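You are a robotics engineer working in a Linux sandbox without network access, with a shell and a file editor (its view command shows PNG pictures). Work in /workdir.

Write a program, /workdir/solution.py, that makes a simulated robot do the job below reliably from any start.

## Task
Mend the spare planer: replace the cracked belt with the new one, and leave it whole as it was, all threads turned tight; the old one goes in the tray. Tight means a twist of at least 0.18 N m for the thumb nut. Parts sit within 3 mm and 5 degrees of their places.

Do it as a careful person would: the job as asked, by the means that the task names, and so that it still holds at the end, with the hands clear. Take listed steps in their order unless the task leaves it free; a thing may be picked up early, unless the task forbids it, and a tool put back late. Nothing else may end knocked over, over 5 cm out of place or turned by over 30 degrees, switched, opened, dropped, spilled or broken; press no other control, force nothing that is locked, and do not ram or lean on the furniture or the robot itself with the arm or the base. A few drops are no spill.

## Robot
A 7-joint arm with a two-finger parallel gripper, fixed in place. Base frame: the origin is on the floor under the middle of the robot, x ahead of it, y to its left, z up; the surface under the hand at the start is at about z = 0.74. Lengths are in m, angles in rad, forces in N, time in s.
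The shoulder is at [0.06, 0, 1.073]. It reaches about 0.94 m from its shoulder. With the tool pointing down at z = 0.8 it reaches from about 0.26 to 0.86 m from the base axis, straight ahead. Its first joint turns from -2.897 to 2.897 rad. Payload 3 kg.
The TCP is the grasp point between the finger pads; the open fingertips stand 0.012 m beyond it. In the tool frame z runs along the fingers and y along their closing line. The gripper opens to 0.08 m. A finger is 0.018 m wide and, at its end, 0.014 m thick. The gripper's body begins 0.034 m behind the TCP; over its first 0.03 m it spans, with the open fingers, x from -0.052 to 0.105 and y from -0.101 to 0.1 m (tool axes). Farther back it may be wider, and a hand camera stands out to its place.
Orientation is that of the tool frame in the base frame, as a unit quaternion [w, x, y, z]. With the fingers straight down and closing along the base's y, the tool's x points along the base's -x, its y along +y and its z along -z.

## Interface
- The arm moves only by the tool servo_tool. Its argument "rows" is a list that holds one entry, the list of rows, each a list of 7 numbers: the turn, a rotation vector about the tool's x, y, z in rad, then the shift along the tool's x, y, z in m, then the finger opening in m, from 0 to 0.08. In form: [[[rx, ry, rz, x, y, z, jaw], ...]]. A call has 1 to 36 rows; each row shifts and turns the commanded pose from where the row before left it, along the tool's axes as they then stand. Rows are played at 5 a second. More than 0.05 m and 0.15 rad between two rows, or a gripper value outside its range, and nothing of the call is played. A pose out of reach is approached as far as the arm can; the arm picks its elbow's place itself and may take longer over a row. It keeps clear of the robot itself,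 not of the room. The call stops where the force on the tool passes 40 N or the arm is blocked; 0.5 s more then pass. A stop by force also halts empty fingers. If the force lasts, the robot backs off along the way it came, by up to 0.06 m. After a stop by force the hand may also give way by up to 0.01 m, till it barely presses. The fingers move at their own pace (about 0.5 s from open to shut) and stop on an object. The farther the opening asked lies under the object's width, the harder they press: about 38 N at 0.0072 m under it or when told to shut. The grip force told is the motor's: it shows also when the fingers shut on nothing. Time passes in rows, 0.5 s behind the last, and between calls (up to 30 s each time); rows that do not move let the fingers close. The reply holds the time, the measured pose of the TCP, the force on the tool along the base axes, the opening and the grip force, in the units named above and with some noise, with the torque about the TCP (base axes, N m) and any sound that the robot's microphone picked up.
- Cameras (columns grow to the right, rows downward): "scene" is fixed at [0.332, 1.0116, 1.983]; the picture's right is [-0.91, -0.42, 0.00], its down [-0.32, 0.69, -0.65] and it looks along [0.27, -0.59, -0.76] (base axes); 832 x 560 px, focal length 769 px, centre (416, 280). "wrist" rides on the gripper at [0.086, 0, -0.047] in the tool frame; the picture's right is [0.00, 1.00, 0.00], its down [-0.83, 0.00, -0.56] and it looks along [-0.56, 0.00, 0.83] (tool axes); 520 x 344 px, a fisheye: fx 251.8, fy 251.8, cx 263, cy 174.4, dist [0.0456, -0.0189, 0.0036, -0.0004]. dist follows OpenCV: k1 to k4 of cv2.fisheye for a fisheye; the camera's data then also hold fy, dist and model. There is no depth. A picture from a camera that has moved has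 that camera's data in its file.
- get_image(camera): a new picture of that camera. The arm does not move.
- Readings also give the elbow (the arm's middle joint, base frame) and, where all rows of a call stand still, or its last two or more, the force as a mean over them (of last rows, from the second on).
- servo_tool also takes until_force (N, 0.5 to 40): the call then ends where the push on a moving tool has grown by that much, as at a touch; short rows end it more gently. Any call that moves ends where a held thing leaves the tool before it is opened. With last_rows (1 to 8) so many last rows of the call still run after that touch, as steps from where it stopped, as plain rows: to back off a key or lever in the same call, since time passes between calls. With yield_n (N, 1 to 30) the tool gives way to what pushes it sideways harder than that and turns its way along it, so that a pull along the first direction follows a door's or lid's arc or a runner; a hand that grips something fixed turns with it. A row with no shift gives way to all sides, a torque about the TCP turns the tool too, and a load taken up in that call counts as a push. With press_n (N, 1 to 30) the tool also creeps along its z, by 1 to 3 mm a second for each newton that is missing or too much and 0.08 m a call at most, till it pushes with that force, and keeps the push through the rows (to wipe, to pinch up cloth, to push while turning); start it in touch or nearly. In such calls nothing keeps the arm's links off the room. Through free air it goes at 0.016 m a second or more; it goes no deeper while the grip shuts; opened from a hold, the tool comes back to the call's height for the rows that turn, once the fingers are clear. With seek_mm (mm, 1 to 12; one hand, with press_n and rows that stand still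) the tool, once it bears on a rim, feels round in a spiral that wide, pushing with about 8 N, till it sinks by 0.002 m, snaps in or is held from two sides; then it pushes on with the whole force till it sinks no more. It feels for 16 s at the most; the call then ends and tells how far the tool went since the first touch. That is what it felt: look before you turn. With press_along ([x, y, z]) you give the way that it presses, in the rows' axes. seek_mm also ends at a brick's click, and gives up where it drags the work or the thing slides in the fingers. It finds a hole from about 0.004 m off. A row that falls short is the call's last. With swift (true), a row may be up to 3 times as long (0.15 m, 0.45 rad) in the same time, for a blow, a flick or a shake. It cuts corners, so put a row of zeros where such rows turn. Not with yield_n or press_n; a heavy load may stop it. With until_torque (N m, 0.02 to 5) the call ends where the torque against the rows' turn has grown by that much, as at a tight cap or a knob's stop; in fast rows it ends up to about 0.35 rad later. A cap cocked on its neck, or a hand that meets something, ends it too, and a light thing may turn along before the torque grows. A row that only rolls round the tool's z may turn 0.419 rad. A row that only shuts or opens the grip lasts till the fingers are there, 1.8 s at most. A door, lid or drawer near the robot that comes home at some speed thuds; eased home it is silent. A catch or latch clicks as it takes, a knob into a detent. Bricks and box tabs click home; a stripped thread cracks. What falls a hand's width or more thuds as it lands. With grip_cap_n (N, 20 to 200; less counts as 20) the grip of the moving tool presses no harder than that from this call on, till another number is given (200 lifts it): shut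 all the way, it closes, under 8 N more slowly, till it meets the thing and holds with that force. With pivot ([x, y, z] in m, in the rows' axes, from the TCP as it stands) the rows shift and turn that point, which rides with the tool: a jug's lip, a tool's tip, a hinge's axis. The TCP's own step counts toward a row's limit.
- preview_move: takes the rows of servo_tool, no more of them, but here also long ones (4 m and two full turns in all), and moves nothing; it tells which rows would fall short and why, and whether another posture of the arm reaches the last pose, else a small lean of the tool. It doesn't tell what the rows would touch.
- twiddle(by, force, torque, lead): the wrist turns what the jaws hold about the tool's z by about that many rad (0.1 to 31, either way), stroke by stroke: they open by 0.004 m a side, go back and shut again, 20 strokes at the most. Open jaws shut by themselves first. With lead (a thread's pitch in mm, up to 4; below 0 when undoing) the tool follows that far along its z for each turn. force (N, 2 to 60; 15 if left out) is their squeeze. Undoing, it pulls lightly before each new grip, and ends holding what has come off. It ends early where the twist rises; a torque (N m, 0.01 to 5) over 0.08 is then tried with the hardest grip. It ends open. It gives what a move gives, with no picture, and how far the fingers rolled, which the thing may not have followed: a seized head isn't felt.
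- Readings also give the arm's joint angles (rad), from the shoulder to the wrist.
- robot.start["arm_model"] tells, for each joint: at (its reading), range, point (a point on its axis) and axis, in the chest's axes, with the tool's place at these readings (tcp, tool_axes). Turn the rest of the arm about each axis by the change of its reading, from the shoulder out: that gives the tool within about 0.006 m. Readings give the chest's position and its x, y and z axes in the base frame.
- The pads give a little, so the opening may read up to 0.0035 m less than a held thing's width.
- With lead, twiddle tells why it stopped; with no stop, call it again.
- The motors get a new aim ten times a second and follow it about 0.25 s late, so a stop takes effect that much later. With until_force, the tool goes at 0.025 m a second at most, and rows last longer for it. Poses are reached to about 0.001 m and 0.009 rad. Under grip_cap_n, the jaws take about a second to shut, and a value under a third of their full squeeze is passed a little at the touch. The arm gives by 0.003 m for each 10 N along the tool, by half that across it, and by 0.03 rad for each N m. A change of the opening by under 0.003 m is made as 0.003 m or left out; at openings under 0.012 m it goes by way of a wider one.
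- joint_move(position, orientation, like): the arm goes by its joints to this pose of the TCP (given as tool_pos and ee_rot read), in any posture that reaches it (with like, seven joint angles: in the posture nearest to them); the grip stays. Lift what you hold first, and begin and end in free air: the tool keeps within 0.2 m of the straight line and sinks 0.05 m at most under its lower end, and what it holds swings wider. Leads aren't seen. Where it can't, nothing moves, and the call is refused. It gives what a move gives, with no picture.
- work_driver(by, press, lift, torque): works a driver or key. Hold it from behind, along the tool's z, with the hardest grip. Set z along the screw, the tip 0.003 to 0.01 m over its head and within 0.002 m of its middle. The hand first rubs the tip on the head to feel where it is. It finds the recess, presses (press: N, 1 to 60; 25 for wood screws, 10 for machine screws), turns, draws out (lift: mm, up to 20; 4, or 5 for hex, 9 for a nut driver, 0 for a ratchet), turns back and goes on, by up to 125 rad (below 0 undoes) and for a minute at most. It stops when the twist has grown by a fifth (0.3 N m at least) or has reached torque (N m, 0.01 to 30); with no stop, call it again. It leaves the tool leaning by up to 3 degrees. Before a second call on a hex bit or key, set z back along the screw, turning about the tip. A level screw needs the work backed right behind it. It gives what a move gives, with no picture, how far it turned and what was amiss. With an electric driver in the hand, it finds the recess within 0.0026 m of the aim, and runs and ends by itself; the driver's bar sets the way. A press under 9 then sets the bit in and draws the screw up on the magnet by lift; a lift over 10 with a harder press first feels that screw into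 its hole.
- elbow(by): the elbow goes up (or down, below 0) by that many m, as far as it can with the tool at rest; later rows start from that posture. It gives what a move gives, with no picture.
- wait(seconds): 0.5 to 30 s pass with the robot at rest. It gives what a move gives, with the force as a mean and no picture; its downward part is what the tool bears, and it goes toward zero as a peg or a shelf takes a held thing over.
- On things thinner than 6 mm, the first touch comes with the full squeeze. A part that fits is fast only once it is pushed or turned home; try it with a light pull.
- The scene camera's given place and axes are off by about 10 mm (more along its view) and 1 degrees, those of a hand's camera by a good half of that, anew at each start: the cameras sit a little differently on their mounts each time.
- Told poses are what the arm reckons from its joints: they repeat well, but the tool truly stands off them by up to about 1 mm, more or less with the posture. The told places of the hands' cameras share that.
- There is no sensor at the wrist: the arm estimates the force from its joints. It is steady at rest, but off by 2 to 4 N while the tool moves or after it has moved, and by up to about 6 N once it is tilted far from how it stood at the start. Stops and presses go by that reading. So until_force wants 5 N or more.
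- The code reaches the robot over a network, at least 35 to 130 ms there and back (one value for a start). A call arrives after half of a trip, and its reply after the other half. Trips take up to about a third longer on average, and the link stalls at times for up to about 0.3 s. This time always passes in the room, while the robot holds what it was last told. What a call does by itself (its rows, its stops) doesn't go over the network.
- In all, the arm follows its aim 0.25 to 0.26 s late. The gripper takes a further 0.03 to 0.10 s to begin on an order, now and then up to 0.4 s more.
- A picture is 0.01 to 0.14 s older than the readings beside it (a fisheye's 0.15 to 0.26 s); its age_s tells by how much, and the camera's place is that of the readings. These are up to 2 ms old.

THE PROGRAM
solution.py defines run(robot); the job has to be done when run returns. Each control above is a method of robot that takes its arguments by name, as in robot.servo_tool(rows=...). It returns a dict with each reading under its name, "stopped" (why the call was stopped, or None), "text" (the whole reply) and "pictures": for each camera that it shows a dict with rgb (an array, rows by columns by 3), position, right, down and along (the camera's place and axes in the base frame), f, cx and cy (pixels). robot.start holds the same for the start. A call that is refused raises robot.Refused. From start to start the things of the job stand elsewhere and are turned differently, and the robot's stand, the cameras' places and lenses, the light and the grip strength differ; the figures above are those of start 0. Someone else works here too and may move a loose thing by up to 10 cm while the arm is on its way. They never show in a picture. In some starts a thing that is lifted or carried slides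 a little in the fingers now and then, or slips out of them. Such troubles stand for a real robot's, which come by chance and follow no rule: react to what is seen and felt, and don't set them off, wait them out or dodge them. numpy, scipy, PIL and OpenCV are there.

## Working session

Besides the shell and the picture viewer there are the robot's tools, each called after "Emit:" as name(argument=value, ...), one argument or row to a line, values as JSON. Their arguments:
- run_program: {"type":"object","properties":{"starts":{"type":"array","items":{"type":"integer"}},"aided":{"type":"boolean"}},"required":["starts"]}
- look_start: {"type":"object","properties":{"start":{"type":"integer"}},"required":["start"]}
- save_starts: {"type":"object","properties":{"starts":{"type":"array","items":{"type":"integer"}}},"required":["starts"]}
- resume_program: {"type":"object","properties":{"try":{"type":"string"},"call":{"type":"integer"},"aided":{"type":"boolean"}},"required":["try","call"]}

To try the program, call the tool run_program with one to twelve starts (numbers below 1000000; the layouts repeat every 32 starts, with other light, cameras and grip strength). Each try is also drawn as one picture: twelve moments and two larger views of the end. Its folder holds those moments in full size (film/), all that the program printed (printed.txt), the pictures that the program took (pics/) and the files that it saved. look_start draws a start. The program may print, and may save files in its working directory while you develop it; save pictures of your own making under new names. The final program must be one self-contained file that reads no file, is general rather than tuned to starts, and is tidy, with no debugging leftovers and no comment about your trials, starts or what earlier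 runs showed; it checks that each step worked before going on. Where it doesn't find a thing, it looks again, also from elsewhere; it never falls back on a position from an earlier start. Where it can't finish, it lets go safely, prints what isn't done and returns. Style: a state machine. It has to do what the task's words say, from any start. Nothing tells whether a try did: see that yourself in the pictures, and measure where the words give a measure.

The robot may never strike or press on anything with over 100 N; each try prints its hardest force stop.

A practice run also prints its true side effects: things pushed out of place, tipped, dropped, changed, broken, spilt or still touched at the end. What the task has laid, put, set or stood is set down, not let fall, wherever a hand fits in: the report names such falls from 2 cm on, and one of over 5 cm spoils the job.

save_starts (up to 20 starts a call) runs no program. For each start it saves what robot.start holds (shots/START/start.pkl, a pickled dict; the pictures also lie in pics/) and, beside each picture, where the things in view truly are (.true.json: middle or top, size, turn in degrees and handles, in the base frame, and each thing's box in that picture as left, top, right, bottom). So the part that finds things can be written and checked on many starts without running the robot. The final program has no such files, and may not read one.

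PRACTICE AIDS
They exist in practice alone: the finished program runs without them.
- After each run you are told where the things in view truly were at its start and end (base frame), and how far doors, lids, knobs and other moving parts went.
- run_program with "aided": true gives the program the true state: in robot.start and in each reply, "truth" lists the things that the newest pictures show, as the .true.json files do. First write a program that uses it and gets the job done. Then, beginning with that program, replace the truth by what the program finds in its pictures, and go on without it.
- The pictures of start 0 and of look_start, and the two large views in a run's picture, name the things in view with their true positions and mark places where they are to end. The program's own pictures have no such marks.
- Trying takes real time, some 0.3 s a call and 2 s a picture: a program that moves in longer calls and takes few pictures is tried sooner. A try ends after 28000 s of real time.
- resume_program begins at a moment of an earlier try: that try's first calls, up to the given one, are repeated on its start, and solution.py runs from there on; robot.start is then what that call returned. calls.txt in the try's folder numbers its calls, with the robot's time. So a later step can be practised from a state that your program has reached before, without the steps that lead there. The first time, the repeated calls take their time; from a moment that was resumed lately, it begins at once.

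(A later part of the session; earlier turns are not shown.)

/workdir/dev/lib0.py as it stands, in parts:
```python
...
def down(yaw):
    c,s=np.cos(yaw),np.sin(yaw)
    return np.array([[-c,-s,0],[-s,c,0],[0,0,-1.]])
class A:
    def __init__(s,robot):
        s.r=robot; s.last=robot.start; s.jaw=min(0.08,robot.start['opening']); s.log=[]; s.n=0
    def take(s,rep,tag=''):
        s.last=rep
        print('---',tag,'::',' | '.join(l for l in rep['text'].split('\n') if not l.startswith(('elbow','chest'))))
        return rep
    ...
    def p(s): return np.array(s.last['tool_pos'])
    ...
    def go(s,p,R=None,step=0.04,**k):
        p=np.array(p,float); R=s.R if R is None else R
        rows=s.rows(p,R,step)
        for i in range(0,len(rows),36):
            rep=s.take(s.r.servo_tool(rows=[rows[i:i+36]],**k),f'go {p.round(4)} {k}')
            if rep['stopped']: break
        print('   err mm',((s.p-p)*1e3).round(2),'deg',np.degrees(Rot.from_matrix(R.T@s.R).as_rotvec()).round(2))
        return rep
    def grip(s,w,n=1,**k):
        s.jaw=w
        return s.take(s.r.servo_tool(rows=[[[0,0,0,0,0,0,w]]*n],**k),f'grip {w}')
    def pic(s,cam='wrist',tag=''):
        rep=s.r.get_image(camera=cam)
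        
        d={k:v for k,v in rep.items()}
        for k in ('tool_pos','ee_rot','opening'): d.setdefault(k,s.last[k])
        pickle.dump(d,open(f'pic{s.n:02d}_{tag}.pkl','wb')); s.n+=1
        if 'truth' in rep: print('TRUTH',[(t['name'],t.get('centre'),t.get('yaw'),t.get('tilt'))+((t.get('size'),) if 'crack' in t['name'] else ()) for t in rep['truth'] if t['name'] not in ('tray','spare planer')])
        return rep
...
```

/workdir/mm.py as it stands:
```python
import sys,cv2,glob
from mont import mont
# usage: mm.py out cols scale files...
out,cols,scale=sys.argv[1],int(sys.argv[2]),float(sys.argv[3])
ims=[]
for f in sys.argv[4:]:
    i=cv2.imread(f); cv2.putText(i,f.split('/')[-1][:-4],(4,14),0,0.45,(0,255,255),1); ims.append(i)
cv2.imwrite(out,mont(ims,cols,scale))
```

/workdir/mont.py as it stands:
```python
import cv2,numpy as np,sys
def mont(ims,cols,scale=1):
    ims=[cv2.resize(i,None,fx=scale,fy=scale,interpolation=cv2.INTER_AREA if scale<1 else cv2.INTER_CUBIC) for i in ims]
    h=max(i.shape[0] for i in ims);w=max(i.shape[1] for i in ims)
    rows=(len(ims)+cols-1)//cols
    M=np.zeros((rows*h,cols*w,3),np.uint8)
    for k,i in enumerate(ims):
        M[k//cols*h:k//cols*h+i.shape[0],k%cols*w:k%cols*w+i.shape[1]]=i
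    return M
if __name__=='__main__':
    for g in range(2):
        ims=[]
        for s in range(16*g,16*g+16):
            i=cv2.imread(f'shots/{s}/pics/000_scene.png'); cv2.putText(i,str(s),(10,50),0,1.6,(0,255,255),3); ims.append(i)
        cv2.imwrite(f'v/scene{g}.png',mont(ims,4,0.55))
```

```bash
cd /workdir; ls runs/005_start0/pics/*.png runs/005_start0/*.pkl | xargs -n1 basename | tr '\n' ' '; cat runs/005_start0/printed.txt | sed 's/| ee_rot[^|]*//; s/| joint angles.*//' | cut -c1-260 | head -75; python3 mm.py v/a.png 3 1.2 $(ls runs/005_start0/pics/*_wrist.png | tail -14 | head -8);  python3 mm.py v/b.png 2 1.7 $(ls runs/005_start0/pics/*_wrist.png | tail -6)
```

```text
pic00_nutup.pkl pic01_nutparked.pkl pic02_cov.pkl pic03_cov.pkl pic04_cov.pkl pic05_covgrip.pkl pic06_covup.pkl pic07_covparked.pkl pic08_open.pkl pic09_open.pkl pic10_open.pkl pic11_open.pkl pic12_open.pkl pic13_open.pkl 019_wrist.png 021_wrist.png 029_wrist.png 032_wrist.png 034_wrist.png 037_wrist.png 039_wrist.png 042_wrist.png 049_wrist.png 053_wrist.png 056_wrist.png 060_wrist.png 063_wrist.png 066_wrist.png 069_wrist.png --- go [0.6922 0.0322 0.9937] {} :: time_s: 175.4 | tool_pos: [0.6929, 0.0323, 0.9937] | force: [-0.1, -0.5, -1.0] | ft_torque: [0.11, 0.03, -0.09] | opening: 0.0237 | finger_force: 18.4 
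   err mm [0.7 0.1 0. ] deg [-0.06 -0.15 -0.  ]
TRUTH [('belt', [0.705, 0.337, 0.746], 142.0, 0), ('belt cover', [0.694, 0.03, 0.908], -76.0, 0), ('thumb nut', [0.693, 0.033, 0.989], -68.0, 0)]
--- go [0.6629 0.0323 1.0237] {} :: time_s: 179.4 | tool_pos: [0.6627, 0.0322, 1.0244] | force: [1.3, 1.6, -1.4] | ft_torque: [-0.05, 0.17, -0.2] | opening: 0.0237 | finger_force: 19.0 
   err mm [-0.2 -0.1  0.7] deg [ 0.1  -0.24 -0.3 ]
--- go [0.53 0.08 1.  ] {} :: time_s: 182.7 | tool_pos: [0.5297, 0.0801, 1.0] | force: [0.5, 0.1, -0.9] | ft_torque: [0.24, 0.02, -0.1] | opening: 0.0237 | finger_force: 19.4 
   err mm [-0.3  0.1  0. ] deg [0.34 0.   0.23]
--- go [0.53 0.08 0.78] {} :: time_s: 184.5 | tool_pos: [0.5291, 0.0815, 0.7796] | force: [0.1, -0.3, 0.3] | ft_torque: [0.24, 0.05, 0.09] | opening: 0.0237 | finger_force: 19.2 
   err mm [-0.9  1.5 -0.4] deg [-0.11  0.11  0.11]
--- go [0.53  0.08  0.745] {'until_force': 6} :: time_s: 186.5 | tool_pos: [0.5305, 0.0792, 0.7524] | force: [1.0, 0.4, 0.9] | ft_torque: [-0.08, 0.22, -0.11] | opening: 0.0237 | finger_force: 19.2 
   err mm [ 0.5 -0.8  7.4] deg [-0.11 -0.11 -0.23]
--- grip 0.05 :: time_s: 187.4 | tool_pos: [0.5307, 0.0804, 0.7526] | force: [1.4, 0.3, 0.7] | mean force: [1.08, 0.26, 0.52] | ft_torque: [-0.02, 0.06, -0.07] | opening: 0.0499 | finger_force: 0.0 
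--- go [0.5307 0.0804 0.8326] {} :: time_s: 188.4 | tool_pos: [0.53, 0.0806, 0.8322] | force: [0.7, -0.2, -1.2] | ft_torque: [0.17, 0.08, -0.15] | opening: 0.0499 | finger_force: 0.0 
   err mm [-0.7  0.2 -0.4] deg [-0.11 -0.   -0.11]
TRUTH [('belt', [0.705, 0.337, 0.746], 142.0, 0), ('belt cover', [0.694, 0.03, 0.908], -76.0, 0), ('thumb nut', [0.531, 0.081, 0.747], 68.0, 0), ('service scrap', None, -88.0, None)]
--- go [0.55 0.05 1.03] {} :: time_s: 190.2 | tool_pos: [0.5507, 0.05, 1.0302] | force: [0.8, 0.1, -1.0] | ft_torque: [0.02, 0.1, -0.03] | opening: 0.0797 | finger_force: 0.0 
   err mm [0.7 0.  0.2] deg [ 0.   -0.    0.11]
--- go [0.694 0.03  1.032] {} :: time_s: 192.9 | tool_pos: [0.694, 0.0297, 1.0319] | force: [-0.6, 0.9, 0.4] | ft_torque: [0.03, -0.03, -0.05] | opening: 0.0797 | finger_force: 0.1 
   err mm [ 0.  -0.3 -0.1] deg [0.23 0.11 0.1 ]
TRUTH [('belt', [0.705, 0.337, 0.746], 142.0, 0), ('belt cover', [0.694, 0.03, 0.908], -76.0, 0), ('thumb nut', [0.531, 0.081, 0.747], 68.0, 0), ('service scrap', None, -88.0, None)]
--- go [0.694 0.03  0.952] {} :: time_s: 193.9 | tool_pos: [0.6945, 0.0294, 0.9528] | force: [-0.4, 0.4, 1.0] | ft_torque: [0.07, 0.16, -0.05] | opening: 0.0797 | finger_force: 0.2 
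   err mm [ 0.5 -0.6  0.8] deg [-0.3 -0.2  0.1]
TRUTH [('belt', [0.705, 0.337, 0.746], 142.0, 0), ('belt cover', [0.694, 0.03, 0.908], -76.0, 0), ('thumb nut', [0.531, 0.081, 0.747], 68.0, 0)]
--- go [0.694 0.03  0.912] {'until_force': 8} :: time_s: 196.2 | tool_pos: [0.6939, 0.0309, 0.9114] | force: [0.4, 0.5, -1.0] | ft_torque: [-0.03, 0.05, 0.0] | opening: 0.0797 | finger_force: 0.0 
   err mm [-0.1  0.9 -0.6] deg [-0.11  0.23 -0.06]
TRUTH [('belt', [0.705, 0.337, 0.746], 142.0, 0), ('belt cover', [0.694, 0.03, 0.908], -76.0, 0), ('thumb nut', [0.531, 0.081, 0.747], 68.0, 0)]
--- grip 0.0 :: time_s: 198.1 | tool_pos: [0.6938, 0.0308, 0.9114] | force: [-0.6, 1.5, -0.7] | mean force: [-0.2, 0.87, -0.82] | ft_torque: [-0.08, -0.06, -0.02] | opening: 0.0477 | finger_force: 22.0 
TRUTH [('belt', [0.705, 0.337, 0.746], 142.0, 0), ('belt cover', [0.694, 0.03, 0.909], -76.0, 0), ('thumb nut', [0.531, 0.081, 0.747], 68.0, 0)]
--- go [0.6938 0.0308 0.9214] {} :: time_s: 199.9 | tool_pos: [0.6937, 0.0309, 0.9214] | force: [0.3, -0.1, -2.3] | ft_torque: [0.01, 0.07, -0.23] | opening: 0.0477 | finger_force: 22.4 
   err mm [-0.1  0.1  0. ] deg [0. 0. 0.]
--- go [0.6937 0.0309 0.9714] {} :: time_s: 202.7 | tool_pos: [0.6938, 0.0305, 0.9706] | force: [0.6, -0.1, -2.0] | ft_torque: [0.05, 0.06, -0.25] | opening: 0.048 | finger_force: 23.2 
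   err mm [ 0.1 -0.4 -0.8] deg [0. 0. 0.]
TRUTH [('belt', [0.705, 0.337, 0.746], 142.0, 0), ('belt cover', [0.694, 0.03, 0.968], -76.0, 0), ('thumb nut', [0.531, 0.081, 0.747], 68.0, 0), ('cracked belt', [0.694, 0.03, 0.907], -76.0, 0, [0.117, 0.041, 0.012])]
--- go [ 0.53 -0.1   1.  ] {} :: time_s: 205.7 | tool_pos: [0.5306, -0.1005, 1.0008] | force: [1.9, 0.7, -1.0] | ft_torque: [0.09, 0.24, -0.12] | opening: 0.048 | finger_force: 23.1 
   err mm [ 0.6 -0.5  0.8] deg [0.23 0.34 0.  ]
--- go [ 0.53  -0.1    0.775] {} :: time_s: 207.4 | tool_pos: [0.5311, -0.0995, 0.7754] | force: [-0.6, 0.1, 1.4] | ft_torque: [0.02, 0.0, -0.08] | opening: 0.048 | finger_force: 23.3 
   err mm [1.1 0.5 0.4] deg [-0.11 -0.23 -0.23]
--- go [ 0.53  -0.1    0.745] {'until_force': 6} :: time_s: 209.3 | tool_pos: [0.53, -0.0998, 0.755] | force: [0.4, -1.0, 0.1] | ft_torque: [0.17, -0.01, -0.04] | opening: 0.048 | finger_force: 22.4 
   err mm [ 0.   0.2 10. ] deg [-0.11 -0.23 -0.11]
--- grip 0.08 :: time_s: 210.3 | tool_pos: [0.5297, -0.0997, 0.755] | force: [-0.3, -1.3, 0.1] | mean force: [-0.17, -1.12, 0.12] | ft_torque: [0.16, -0.04, -0.08] | opening: 0.08 | finger_force: 0.0 
--- go [ 0.5297 -0.0997  0.875 ] {} :: time_s: 211.4 | tool_pos: [0.5304, -0.0995, 0.8755] | force: [0.9, 0.0, -0.6] | ft_torque: [0.07, 0.15, -0.15] | opening: 0.08 | finger_force: 0.1 
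   err mm [0.7 0.2 0.5] deg [ 0.   -0.11 -0.  ]
TRUTH [('belt', [0.705, 0.337, 0.746], 142.0, 0), ('belt cover', [0.531, -0.1, 0.752], 0.0, 0), ('thumb nut', [0.531, 0.081, 0.747], 68.0, 0), ('cracked belt', [0.694, 0.03, 0.907], -76.0, 0, [0.117, 0.041, 0.012])]
--- go [ 0.55 -0.05  1.05] {} :: time_s: 213.0 | tool_pos: [0.5499, -0.0496, 1.0496] | force: [-0.6, 1.6, -1.0] | ft_torque: [-0.05, -0.06, -0.11] | opening: 0.08 | finger_force: 0.1 
   err mm [-0.1  0.4 -0.4] deg [0. 0. 0.]
--- go [0.694 0.03  1.062] {} :: time_s: 214.5 | tool_pos: [0.6951, 0.0304, 1.0613] | force: [0.3, 1.2, -0.6] | ft_torque: [-0.11, -0.03, -0.11] | opening: 0.08 | finger_force: 0.1 
   err mm [ 1.1  0.4 -0.7] deg [0.17 0.48 0.22]
TRUTH [('belt', [0.705, 0.337, 0.746], 142.0, 0), ('belt cover', [0.531, -0.1, 0.752], 0.0, 0), ('thumb nut', [0.531, 0.081, 0.747], 68.0, 0), ('cracked belt', [0.694, 0.03, 0.907], -76.0, 0, [0.117, 0.041, 0.012]), ('service scrap', None, -88.0, None)]
--- go [0.694 0.03  0.992] {} :: time_s: 216.6 | tool_pos: [0.694, 0.0293, 0.9921] | force: [0.2, 0.2, -1.1] | ft_torque: [0.01, -0.06, -0.07] | opening: 0.08 | finger_force: 0.1 
   err mm [ 0.  -0.7  0.1] deg [ 0.17 -0.44 -0.25]
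TRUTH [('belt', [0.705, 0.337, 0.746], 142.0, 0), ('belt cover', [0.531, -0.1, 0.752], 0.0, 0), ('thumb nut', [0.531, 0.081, 0.747], 68.0, 0), ('cracked belt', [0.694, 0.03, 0.907], -76.0, 0, [0.117, 0.041, 0.012]), ('service scrap', None, -88.0, None)]
--- go [0.694 0.03  0.952] {} :: time_s: 218.6 | tool_pos: [0.694, 0.0306, 0.9522] | force: [0.6, -0.8, 0.0] | ft_torque: [0.08, 0.05, -0.08] | opening: 0.08 | finger_force: 0.1 
   err mm [0.  0.6 0.2] deg [-0.26  0.2   0.33]
TRUTH [('belt', [0.705, 0.337, 0.746], 142.0, 0), ('belt cover', [0.531, -0.1, 0.752], 0.0, 0), ('thumb nut', [0.531, 0.081, 0.747], 68.0, 0), ('cracked belt', [0.694, 0.03, 0.907], -76.0, 0, [0.117, 0.041, 0.012])]
--- go [0.694 0.03  1.062] {} :: time_s: 222.8 | tool_pos: [0.6947, 0.0301, 1.061] | force: [0.0, 1.1, -1.7] | ft_torque: [-0.02, 0.05, -0.17] | opening: 0.08 | finger_force: 0.0 
   err mm [ 0.7  0.1 -1. ] deg [-0.16 -0.02  0.03]
TRUTH [('belt', [0.705, 0.337, 0.746], 142.0, 0), ('belt cover', [0.531, -0.1, 0.752], 0.0, 0), ('thumb nut', [0.531, 0.081, 0.747], 68.0, 0), ('cracked belt', [0.694, 0.03, 0.907], -76.0, 0, [0.117, 0.041, 0.012]), ('service scrap', None, -88.0, None)]
--- go [0.694 0.03  0.992] {} :: time_s: 224.9 | tool_pos: [0.6936, 0.03, 0.9927] | force: [0.1, 0.4, -0.4] | ft_torque: [0.0, 0.04, -0.12] | opening: 0.08 | finger_force: 0.2 
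   err mm [-0.4  0.   0.7] deg [-0.09  0.07 -0.22]
TRUTH [('belt', [0.705, 0.337, 0.746], 142.0, 0), ('belt cover', [0.531, -0.1, 0.752], 0.0, 0), ('thumb nut', [0.531, 0.081, 0.747], 68.0, 0), ('cracked belt', [0.694, 0.03, 0.907], -76.0, 0, [0.117, 0.041, 0.012])]
--- go [0.694 0.03  0.952] {} :: time_s: 226.9 | tool_pos: [0.6938, 0.0299, 0.9515] | force: [1.3, 0.9, 0.5] | ft_torque: [0.01, 0.17, -0.03] | opening: 0.08 | finger_force: 0.1 
   err mm [-0.2 -0.1 -0.5] deg [ 0.    0.   -0.22]
TRUTH [('belt', [0.705, 0.337, 0.746], 142.0, 0), ('belt cover', [0.531, -0.1, 0.752], 0.0, 0), ('thumb nut', [0.531, 0.081, 0.747], 68.0, 0), ('cracked belt', [0.694, 0.03, 0.907], -76.0, 0, [0.117, 0.041, 0.012])]
--- go [0.694 0.03  1.012] {} :: time_s: 228.9 | tool_pos: [0.6941, 0.0301, 1.0122] | force: [0.6, -0.6, -0.3] | ft_torque: [0.17, 0.07, -0.13] | opening: 0.08 | finger_force: 0.1 
   err mm [0.1 0.1 0.2] deg [0.   0.   0.35]
```

View /workdir/v/a.png

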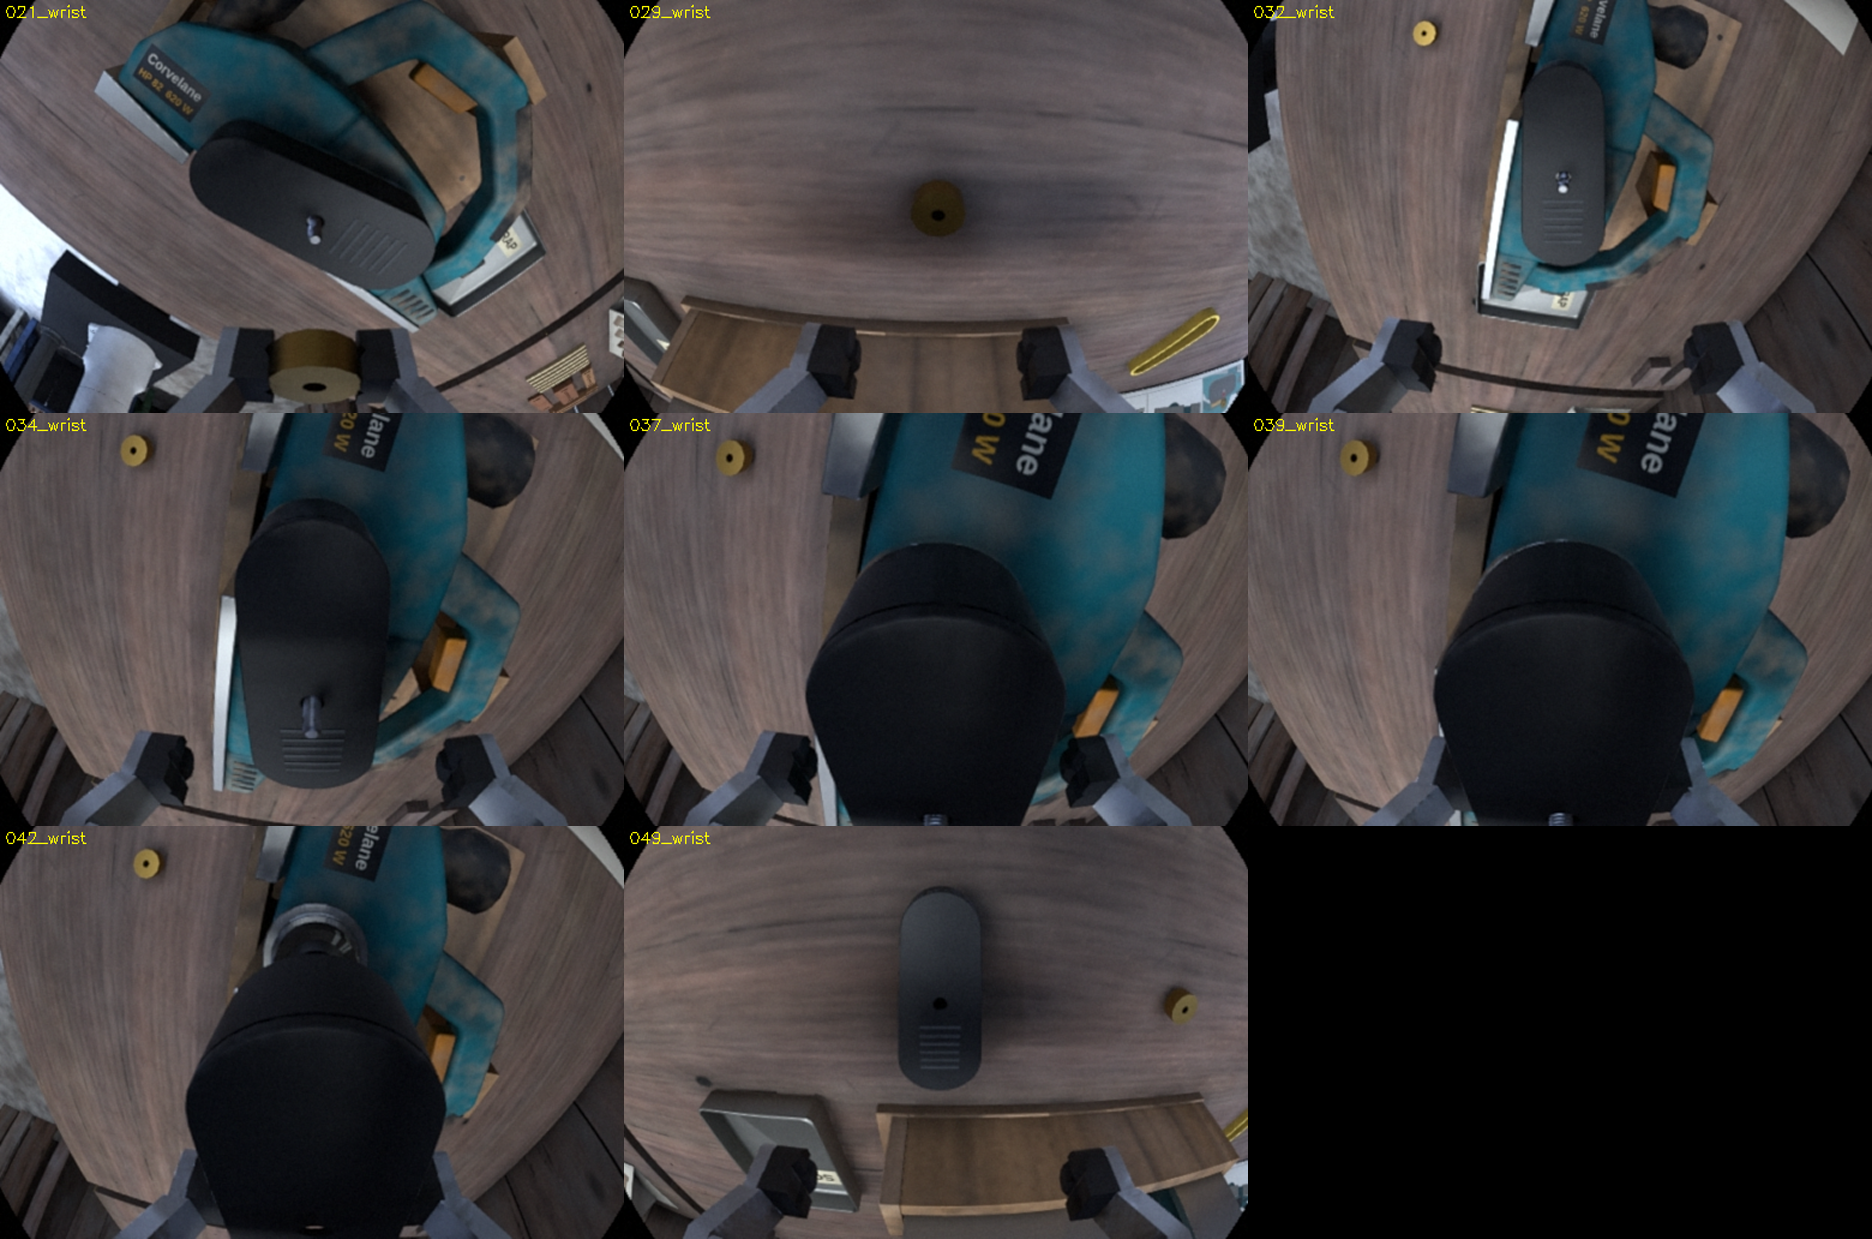

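View /workdir/v/b.png

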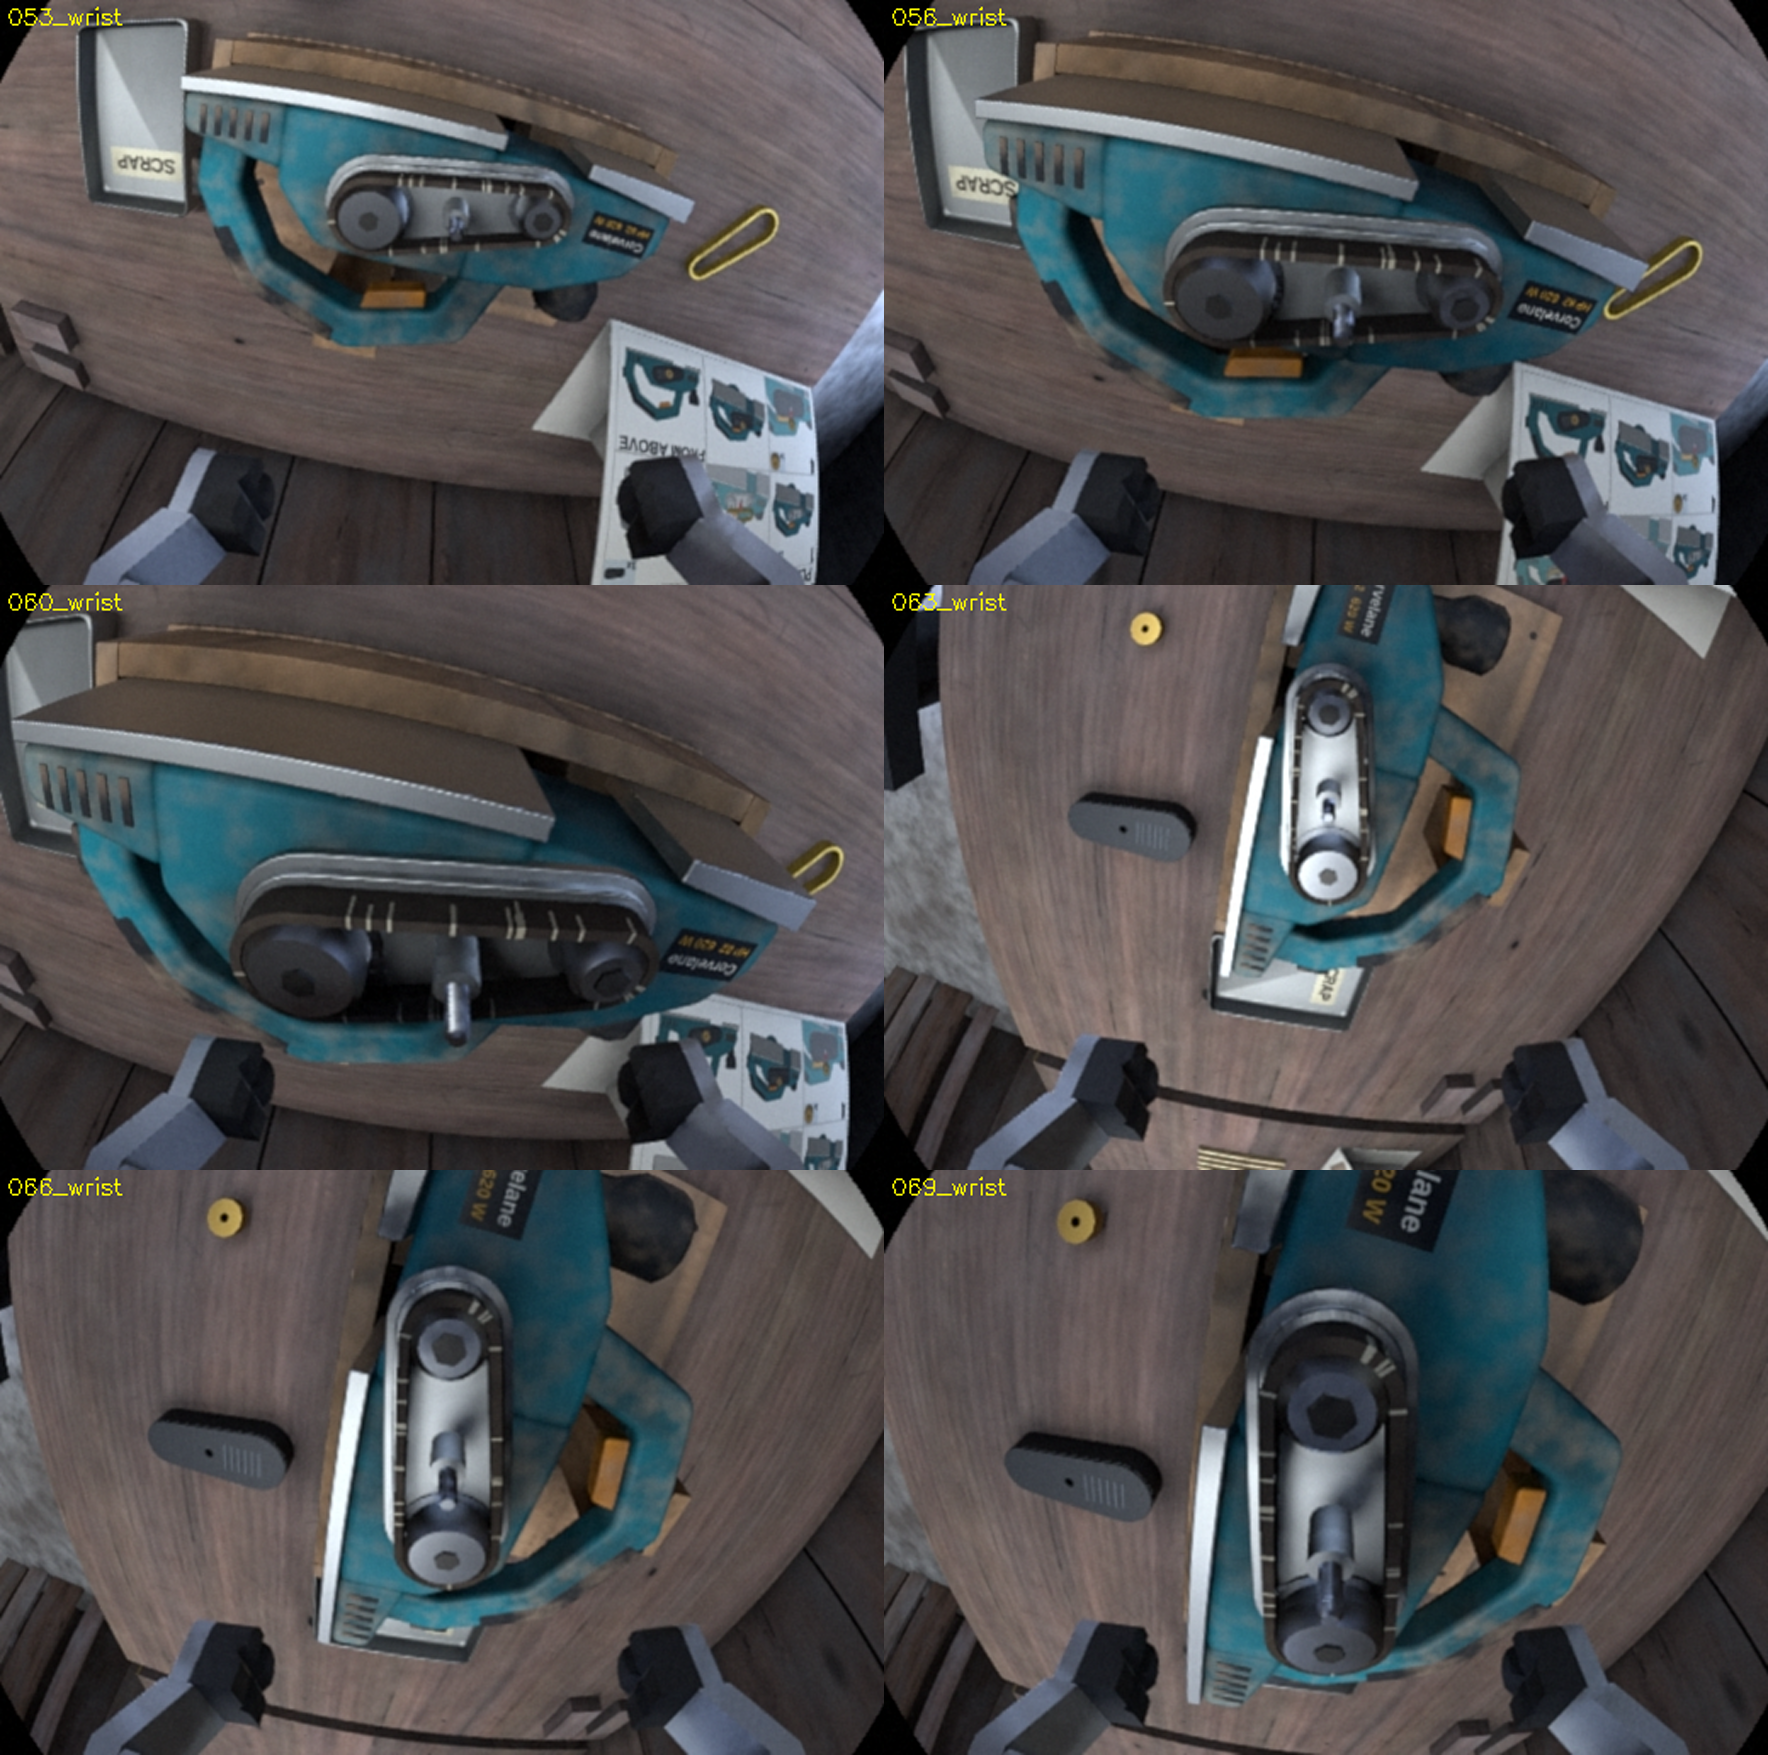

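```bash
cd /workdir; python3 - <<'E'
s=open('/workdir/dev/lib0.py').read()
i=s.index("        print('---',tag"); j=s.index("\n",i)
s=s[:i]+"""        extra=[l for l in rep['text'].split('\\n') if not l.startswith(('elbow','chest','time_s','tool_pos','ee_rot','force','mean f','ft_t','opening','finger_f','joint'))]
        print(f"{tag} t={rep['time_s']} p={rep['tool_pos']} F={rep['force']} w={rep['opening']} g={rep['finger_force']}",*extra)"""+s[j:]
s=s.replace("        print('   err mm',((s.p-p)*1e3).round(2),'deg',np.degrees(Rot.from_matrix(R.T@s.R).as_rotvec()).round(2))\n","")
s=s.replace("f'go {p.round(4)} {k}'","'go'")
i=s.index("        if 'truth' in rep: print("); j=s.index("\n",i)
s=s[:i]+"        if 'truth' in rep: print('   T',tag,[(t['name'],t.get('centre'),t.get('yaw'),t.get('tilt')) for t in rep['truth'] if t['name'] in s.watch])"+s[j:]
s=s.replace("s.log=[];","s.watch=['belt','cracked belt','belt cover','thumb nut'];")
open('/workdir/dev/lib0.py','w').write(s)
E
cat > dev/e3.py <<'E'
def run(robot):
    a=A(robot); a.jaw=0.06; a.watch=['cracked belt']
    R=down(np.radians(14-90))
    c=np.array([0.694,0.030,0.914])
    a.go(c+[0,0,0.03],R)
    a.go(c,R,step=0.01,until_force=8)
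    a.grip(0.0,grip_cap_n=20); a.pic(tag='oldgrip')
    for k in range(5):
        a.go(a.p+[0,0,0.003],step=0.002)
    a.pic(tag='old1')
    a.go(a.p+[0,0,0.05],step=0.005); a.pic(tag='oldup')
    a.go([0.718,-0.26,0.98],down(0))
    a.go([0.718,-0.26,0.78],down(0))
    a.go([0.718,-0.26,0.745],down(0),step=0.005,until_force=6)
    a.grip(0.06); a.go(a.p+[0,0,0.14]); a.pic(tag='tray')
    a.go([0.718,-0.26,1.02])
    for yaw in (14,14-90):
        R=down(np.radians(yaw))
        for h in (0.13,0.07,0.03):
            a.go(c+[0,0,h],R); robot.wait(seconds=0.5); a.pic(tag='bare')
    a.go(c+[0,0,0.1],R)
    a.watch=['belt']
    b=np.array([0.705,0.337,0.7535]); Rb=down(np.radians(142-180))
    a.go(b+[0,0,0.25],Rb); a.go(b+[0,0,0.12],Rb); a.pic(tag='new'); a.go(b+[0,0,0.05],Rb); a.pic(tag='new')
    a.go(b,Rb,step=0.01,until_force=8)
    a.grip(0.0,grip_cap_n=20); a.pic(tag='newgrip')
    a.go(a.p+[0,0,0.25]); a.pic(tag='newup')
    a.go(c+[0,0,0.06],R); a.pic(tag='newover')
E
cat dev/lib0.py dev/e3.py > solution.py
```

```text
(no output)
```

Emit:
resume_program(
  try="runs/005_start0",
  call=47,
  aided=true,
)

```text
start 0: the program ran to its end; ended at 273 s after 50 calls; force stops 0; side effects: service belt is still touched; picture: runs/006_start0/film.png
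truly, at the start (base frame, m): belt middle [0.705, 0.337, 0.746], turned 142.0 degrees; belt cover middle [0.694, 0.03, 0.908], turned -76.0 degrees; thumb nut middle [0.693, 0.033, 0.928], turned -90.0 degrees; service scrap top [0.718, -0.26, 0.744], turned -88.0 degrees
truly, at the end (base frame, m): belt middle [0.695, 0.029, 0.965], turned 104.0 degrees; belt cover middle [0.531, -0.1, 0.752], turned 0.0 degrees; thumb nut middle [0.531, 0.081, 0.747], turned 68.0 degrees; cracked belt middle [0.697, 0.031, 0.915], turned -75.0 degrees; spare planer middle [0.742, 0.016, 0.846], turned -90.0 degrees; tray middle [0.718, -0.262, 0.755], turned -88.0 degrees
 0)]
go t=230.8 p=[0.694, 0.0308, 0.9591] F=[-0.7, 0.5, -0.3] w=0.0122 g=0.0 stopped in row 7: the held thing left the tool; the commanded pose is now the measured one
   T oldup [('cracked belt', [0.697, 0.03, 0.918], -75.0, 17)]
go t=234.4 p=[0.7182, -0.2588, 0.9803] F=[-0.6, 0.4, -0.8] w=0.0 g=21.6
go t=236.1 p=[0.7184, -0.2591, 0.7795] F=[0.8, 0.6, 1.1] w=0.0 g=21.9
go t=238.1 p=[0.7181, -0.2598, 0.7566] F=[-0.3, 1.4, 1.2] w=0.0 g=21.9 stopped in row 7: the force on the tool changed by as much as was asked; the commanded pose now lies on the row's line, as far along as the tool got
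grip 0.06 t=240.0 p=[0.717, -0.2612, 0.7566] F=[1.0, 0.8, -0.5] w=0.0598 g=0.1
go t=241.3 p=[0.7164, -0.2608, 0.8969] F=[0.2, 0.3, -0.6] w=0.0598 g=0.0
   T tray []
go t=242.7 p=[0.7185, -0.2606, 1.02] F=[-0.4, 1.0, -0.9] w=0.0598 g=0.0
go t=244.9 p=[0.6926, 0.0306, 1.0439] F=[0.6, -0.4, -0.1] w=0.0598 g=0.0
   T bare [('cracked belt', [0.697, 0.031, 0.915], -75.0, 24)]
go t=246.9 p=[0.6944, 0.029, 0.9844] F=[0.3, 1.1, -0.3] w=0.0598 g=0.1
   T bare [('cracked belt', [0.697, 0.031, 0.915], -75.0, 24)]
go t=249.0 p=[0.694, 0.0309, 0.9439] F=[-0.3, 0.0, -0.2] w=0.0598 g=0.2
   T bare [('cracked belt', [0.697, 0.031, 0.915], -75.0, 24)]
go t=253.2 p=[0.6937, 0.029, 1.0441] F=[0.2, 0.8, -1.8] w=0.0598 g=0.0
   T bare [('cracked belt', [0.697, 0.031, 0.915], -75.0, 24)]
go t=255.2 p=[0.6946, 0.0309, 0.9837] F=[-0.1, 0.4, 0.2] w=0.0598 g=0.1
   T bare [('cracked belt', [0.697, 0.031, 0.915], -75.0, 24)]
go t=257.1 p=[0.694, 0.0294, 0.9445] F=[0.8, 0.3, -0.1] w=0.0598 g=0.0
   T bare [('cracked belt', [0.697, 0.031, 0.915], -75.0, 24)]
go t=259.1 p=[0.6937, 0.0294, 1.0142] F=[-0.4, -0.1, -1.0] w=0.0598 g=0.1
go t=261.2 p=[0.7065, 0.3372, 1.0027] F=[0.4, 0.8, -1.2] w=0.0598 g=0.1
go t=262.6 p=[0.7054, 0.3378, 0.8741] F=[0.4, -0.1, 0.1] w=0.0598 g=0.0
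   T new [('belt', [0.705, 0.337, 0.746], 142.0, 0)]
go t=263.7 p=[0.7037, 0.3365, 0.8023] F=[0.7, 0.4, -0.3] w=0.0598 g=0.0
   T new [('belt', [0.705, 0.337, 0.746], 142.0, 0)]
go t=266.3 p=[0.7053, 0.3376, 0.7541] F=[0.1, -0.4, 0.2] w=0.0598 g=0.1
grip 0.0 t=268.8 p=[0.7052, 0.3376, 0.7541] F=[-0.2, -0.3, 0.6] w=0.0166 g=17.5
   T newgrip [('belt', [0.706, 0.338, 0.746], 142.0, 0)]
go t=270.8 p=[0.7042, 0.3374, 1.0041] F=[0.9, 1.5, -1.6] w=0.0166 g=17.1
   T newup [('belt', [0.705, 0.337, 0.996], 142.0, 0)]
go t=273.1 p=[0.6947, 0.0301, 0.9737] F=[0.4, 1.0, 0.1] w=0.0166 g=17.4
   T newover [('belt', [0.695, 0.029, 0.965], 104.0, 0)]
```

```bash
cd /workdir; head -12 runs/006_start0/printed.txt | cut -c1-250; F=($(ls runs/006_start0/pics/*_wrist.png | tail -15)); python3 mm.py v/a.png 3 1.0 ${F[0]} ${F[1]} ${F[2]} ${F[5]} ${F[6]} ${F[10]} ${F[11]} ${F[12]} ${F[14]}
```

```text
go t=220.8 p=[0.6943, 0.0292, 0.9436] F=[1.0, 0.8, -0.5] w=0.0589 g=0.2
go t=222.5 p=[0.694, 0.031, 0.9142] F=[-0.3, 0.0, 0.2] w=0.0589 g=0.0
grip 0.0 t=224.2 p=[0.6938, 0.031, 0.914] F=[-0.1, 0.3, 0.2] w=0.0358 g=17.5
   T oldgrip [('cracked belt', [0.694, 0.03, 0.908], -76.0, 0)]
go t=225.2 p=[0.6937, 0.031, 0.9179] F=[0.1, 0.2, -0.8] w=0.0358 g=17.9
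go t=226.2 p=[0.6935, 0.0309, 0.9201] F=[0.0, 0.5, -0.3] w=0.0358 g=18.0
go t=227.1 p=[0.6937, 0.0307, 0.9228] F=[0.5, 0.3, -0.6] w=0.0358 g=17.9
go t=228.1 p=[0.6932, 0.0308, 0.9265] F=[-0.2, 1.1, -1.4] w=0.0358 g=17.8
go t=229.0 p=[0.6942, 0.0313, 0.9289] F=[1.0, -0.4, -0.8] w=0.0358 g=17.0
   T old1 [('cracked belt', [0.694, 0.03, 0.922], -76.0, 0)]
go t=230.8 p=[0.694, 0.0308, 0.9591] F=[-0.7, 0.5, -0.3] w=0.0122 g=0.0 stopped in row 7: the held thing left the tool; the commanded pose is now the measured one
   T oldup [('cracked belt', [0.697, 0.03, 0.918], -75.0, 17)]
```

View /workdir/v/a.png

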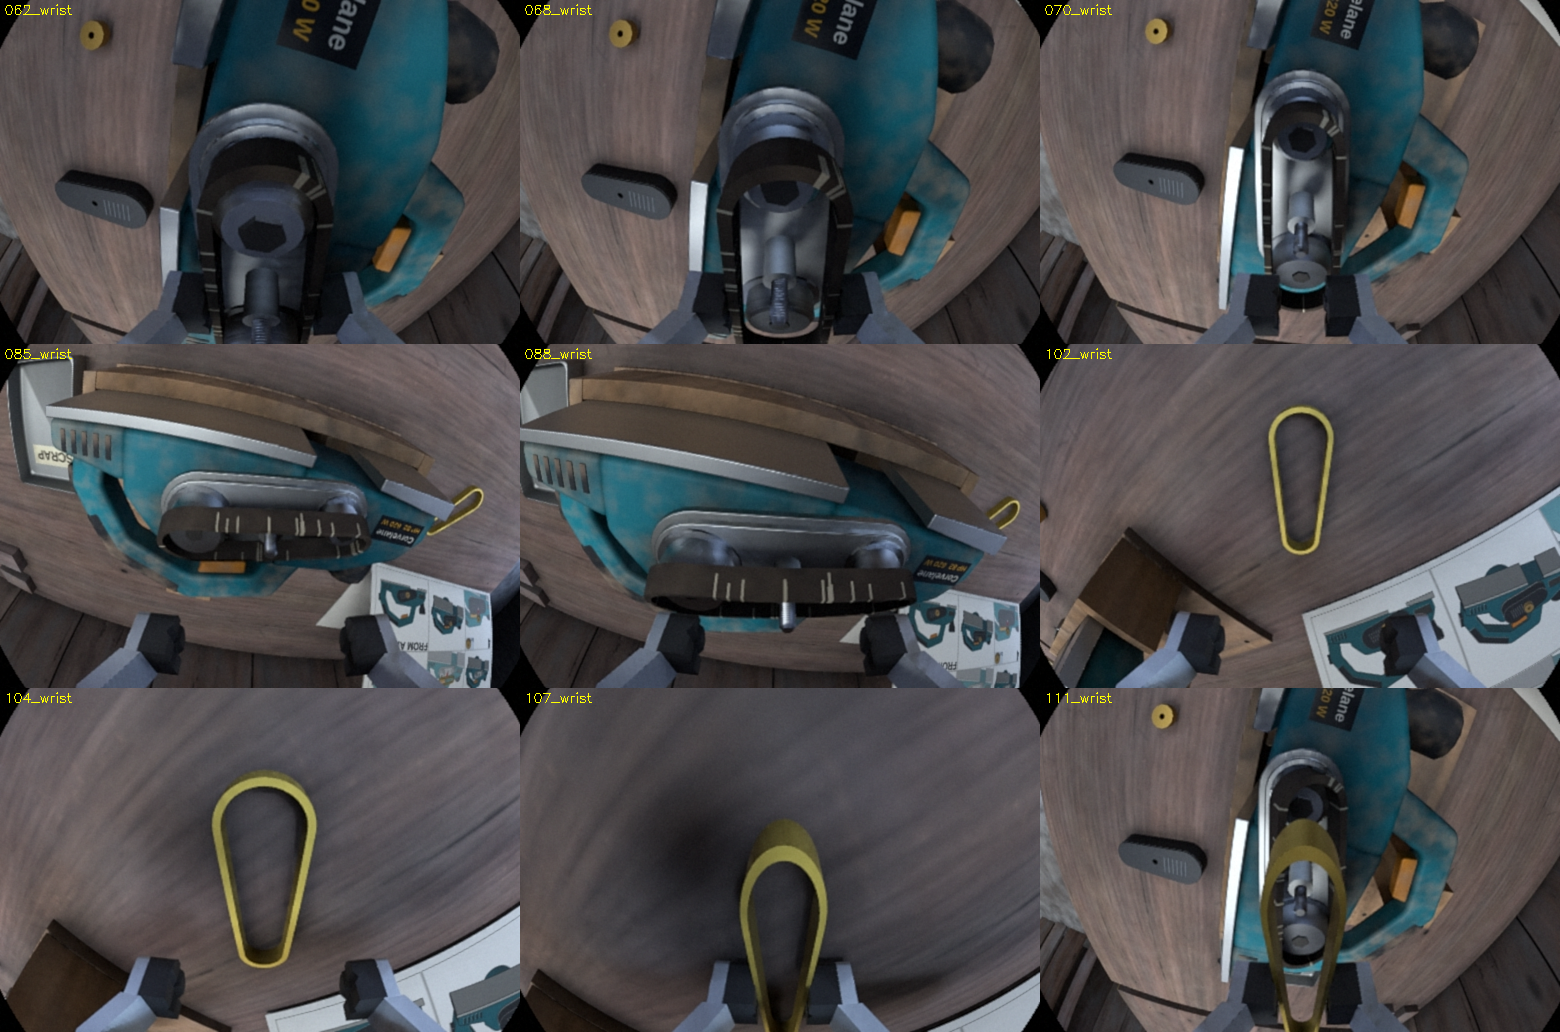

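```bash
cd /workdir; cat > dev/e4.py <<'E'
def run(robot):
    a=A(robot); a.jaw=0.014; a.watch=['cracked belt']
    stud=np.array([0.6932,0.0328,0]); th=np.radians(104)
    def wall(o,th,z,side=1):
        u=np.array([np.cos(th),np.sin(th),0]); v=np.array([-np.sin(th),np.cos(th),0])
        return o*[1,1,0]+u*0.0195+side*v*0.0141+[0,0,z], th-side*np.radians(4.2)
    c,w=wall(stud,th,0.9145); R=down(w-np.pi)
    a.go(c+[0,0,0.03],R); a.pic(tag='oldpre')
    a.go(c,R,step=0.01,until_force=8); a.pic(tag='oldat')
    a.grip(0.0,grip_cap_n=200); a.pic(tag='oldgrip')
    a.go(a.p+[0,0,0.015],step=0.003)
    a.pic(tag='old1')
    a.go(a.p+[0,0,0.05],step=0.005); a.pic(tag='oldup')
    if a.last['opening']<0.001: return
    a.go([0.70,-0.27,0.98],down(0))
    a.go([0.70,-0.27,0.78],down(0))
    a.go([0.70,-0.27,0.745],down(0),step=0.005,until_force=6)
    a.grip(0.014); a.go(a.p+[0,0,0.14]); a.pic(tag='tray')
    a.go([0.70,-0.27,1.02])
    for yaw in (14,14-90):
        for h in (0.13,0.07,0.03):
            a.go(stud+[0,0,0.914+h],down(np.radians(yaw))); robot.wait(seconds=0.5); a.pic(tag='bare')
    a.go(c+[0,0,0.1],R)
    a.watch=['belt']
    tb=np.radians(142-180)
    b,wb=wall(np.array([0.705,0.337,0])+0.003*np.array([np.cos(tb),np.sin(tb),0]),tb,0.7535); Rb=down(wb)
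    a.go(b+[0,0,0.25],Rb); a.go(b+[0,0,0.12],Rb); a.pic(tag='new'); a.go(b+[0,0,0.05],Rb); a.pic(tag='new')
    a.go(b,Rb,step=0.01,until_force=8)
    a.grip(0.0); a.pic(tag='newgrip')
    a.go(a.p+[0,0,0.25]); a.pic(tag='newup')
    a.go(c+[0,0,0.06],down(w)); a.pic(tag='newover')
    a.go(c+[0,0,0.025],down(w)); a.pic(tag='newover')
    a.go(c+[0,0,-0.003],down(w),step=0.002,until_force=8); a.pic(tag='newon')
    a.grip(0.014); a.go(a.p+[0,0,0.07],step=0.01); a.pic(tag='done')
E
cat dev/lib0.py dev/e4.py > solution.py
```

```text
(no output)
```

Emit:
resume_program(
  try="runs/005_start0",
  call=47,
  aided=true,
)

```text
start 0: the program ran to its end; ended at 276 s after 55 calls; force stops 0; side effects: none; picture: runs/007_start0/film.png
truly, at the start (base frame, m): belt middle [0.705, 0.337, 0.746], turned 142.0 degrees; belt cover middle [0.694, 0.03, 0.908], turned -76.0 degrees; thumb nut middle [0.693, 0.033, 0.928], turned -90.0 degrees; service scrap top [0.718, -0.26, 0.744], turned -88.0 degrees
truly, at the end (base frame, m): belt middle [0.694, 0.03, 0.907], turned -76.0 degrees; belt cover middle [0.531, -0.1, 0.752], turned 0.0 degrees; thumb nut middle [0.531, 0.081, 0.747], turned 68.0 degrees; spare planer middle [0.742, 0.016, 0.846], turned -90.0 degrees; tray middle [0.718, -0.259, 0.755], turned -88.0 degrees
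65] F=[-2.0, 0.5, 2.5] w=0.0138 g=0.1
go t=236.8 p=[0.6998, -0.2696, 0.8957] F=[0.1, 0.5, -1.7] w=0.0138 g=0.2
   T tray [('cracked belt', [0.722, -0.253, 0.75], 4.0, 0)]
go t=238.2 p=[0.7009, -0.2705, 1.0207] F=[1.3, -0.2, -0.8] w=0.0138 g=0.0
go t=240.4 p=[0.6946, 0.0312, 1.045] F=[1.1, -0.3, -1.5] w=0.0138 g=0.1
   T bare [('cracked belt', [0.722, -0.253, 0.75], 4.0, 0)]
go t=242.4 p=[0.6941, 0.0343, 0.9838] F=[0.6, 0.1, -2.0] w=0.0138 g=0.0
   T bare [('cracked belt', [0.722, -0.253, 0.75], 4.0, 0)]
go t=244.2 p=[0.6925, 0.033, 0.945] F=[0.9, 0.7, -0.1] w=0.0138 g=0.0
   T bare [('cracked belt', [0.722, -0.253, 0.75], 4.0, 0)]
go t=248.5 p=[0.6933, 0.0321, 1.0434] F=[1.1, 0.6, -1.2] w=0.0138 g=0.1
   T bare [('cracked belt', [0.722, -0.253, 0.75], 4.0, 0)]
go t=250.5 p=[0.6932, 0.0327, 0.9839] F=[0.5, 0.6, -0.4] w=0.0138 g=0.0
   T bare [('cracked belt', [0.722, -0.253, 0.75], 4.0, 0)]
go t=252.5 p=[0.693, 0.0327, 0.9429] F=[0.7, 0.9, -0.4] w=0.0138 g=0.0
   T bare [('cracked belt', [0.722, -0.253, 0.75], 4.0, 0)]
go t=254.5 p=[0.6744, 0.0488, 1.0144] F=[1.2, 0.8, -1.6] w=0.0138 g=0.0
go t=256.7 p=[0.732, 0.3338, 1.0035] F=[0.5, 0.1, 0.3] w=0.0138 g=0.0
go t=258.0 p=[0.7314, 0.3354, 0.8746] F=[0.7, -0.6, -1.3] w=0.0138 g=0.2
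   T new [('belt', [0.705, 0.337, 0.746], 142.0, 0)]
go t=259.0 p=[0.7305, 0.334, 0.803] F=[0.2, 0.0, 0.4] w=0.0138 g=0.1
   T new [('belt', [0.705, 0.337, 0.746], 142.0, 0)]
go t=261.6 p=[0.7316, 0.3337, 0.7532] F=[1.9, -0.2, 0.1] w=0.0138 g=0.1
grip 0.0 t=262.5 p=[0.7316, 0.3337, 0.7534] F=[1.8, -0.2, -0.1] w=0.0019 g=38.1
   T newgrip [('belt', [0.704, 0.336, 0.746], 142.0, 0)]
go t=264.5 p=[0.7316, 0.3334, 1.0033] F=[0.6, 0.7, -2.4] w=0.0019 g=38.0
   T newup [('belt', [0.705, 0.336, 0.996], 142.0, 0)]
go t=269.1 p=[0.6747, 0.0487, 0.9731] F=[0.3, 0.8, -0.6] w=0.0019 g=38.7
   T newover [('belt', [0.694, 0.03, 0.966], -76.0, 0)]
go t=270.1 p=[0.6751, 0.0479, 0.9396] F=[1.4, 0.3, -0.3] w=0.0019 g=38.2
   T newover [('belt', [0.695, 0.03, 0.932], -76.0, 0)]
go t=272.6 p=[0.6753, 0.0474, 0.927] F=[0.9, 1.4, 0.4] w=0.0019 g=38.3 stopped in row 10: the force on the tool changed by as much as was asked; the commanded pose now lies on the row's line, as far along as the tool got
   T newon [('belt', [0.695, 0.029, 0.92], -76.0, 0)]
grip 0.014 t=273.6 p=[0.6748, 0.0484, 0.9269] F=[0.8, 0.7, -0.3] w=0.0138 g=0.2
go t=275.5 p=[0.6748, 0.0476, 0.9966] F=[1.0, -0.3, -1.8] w=0.0138 g=0.1
   T done [('belt', [0.694, 0.03, 0.907], -76.0, 0)]
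```

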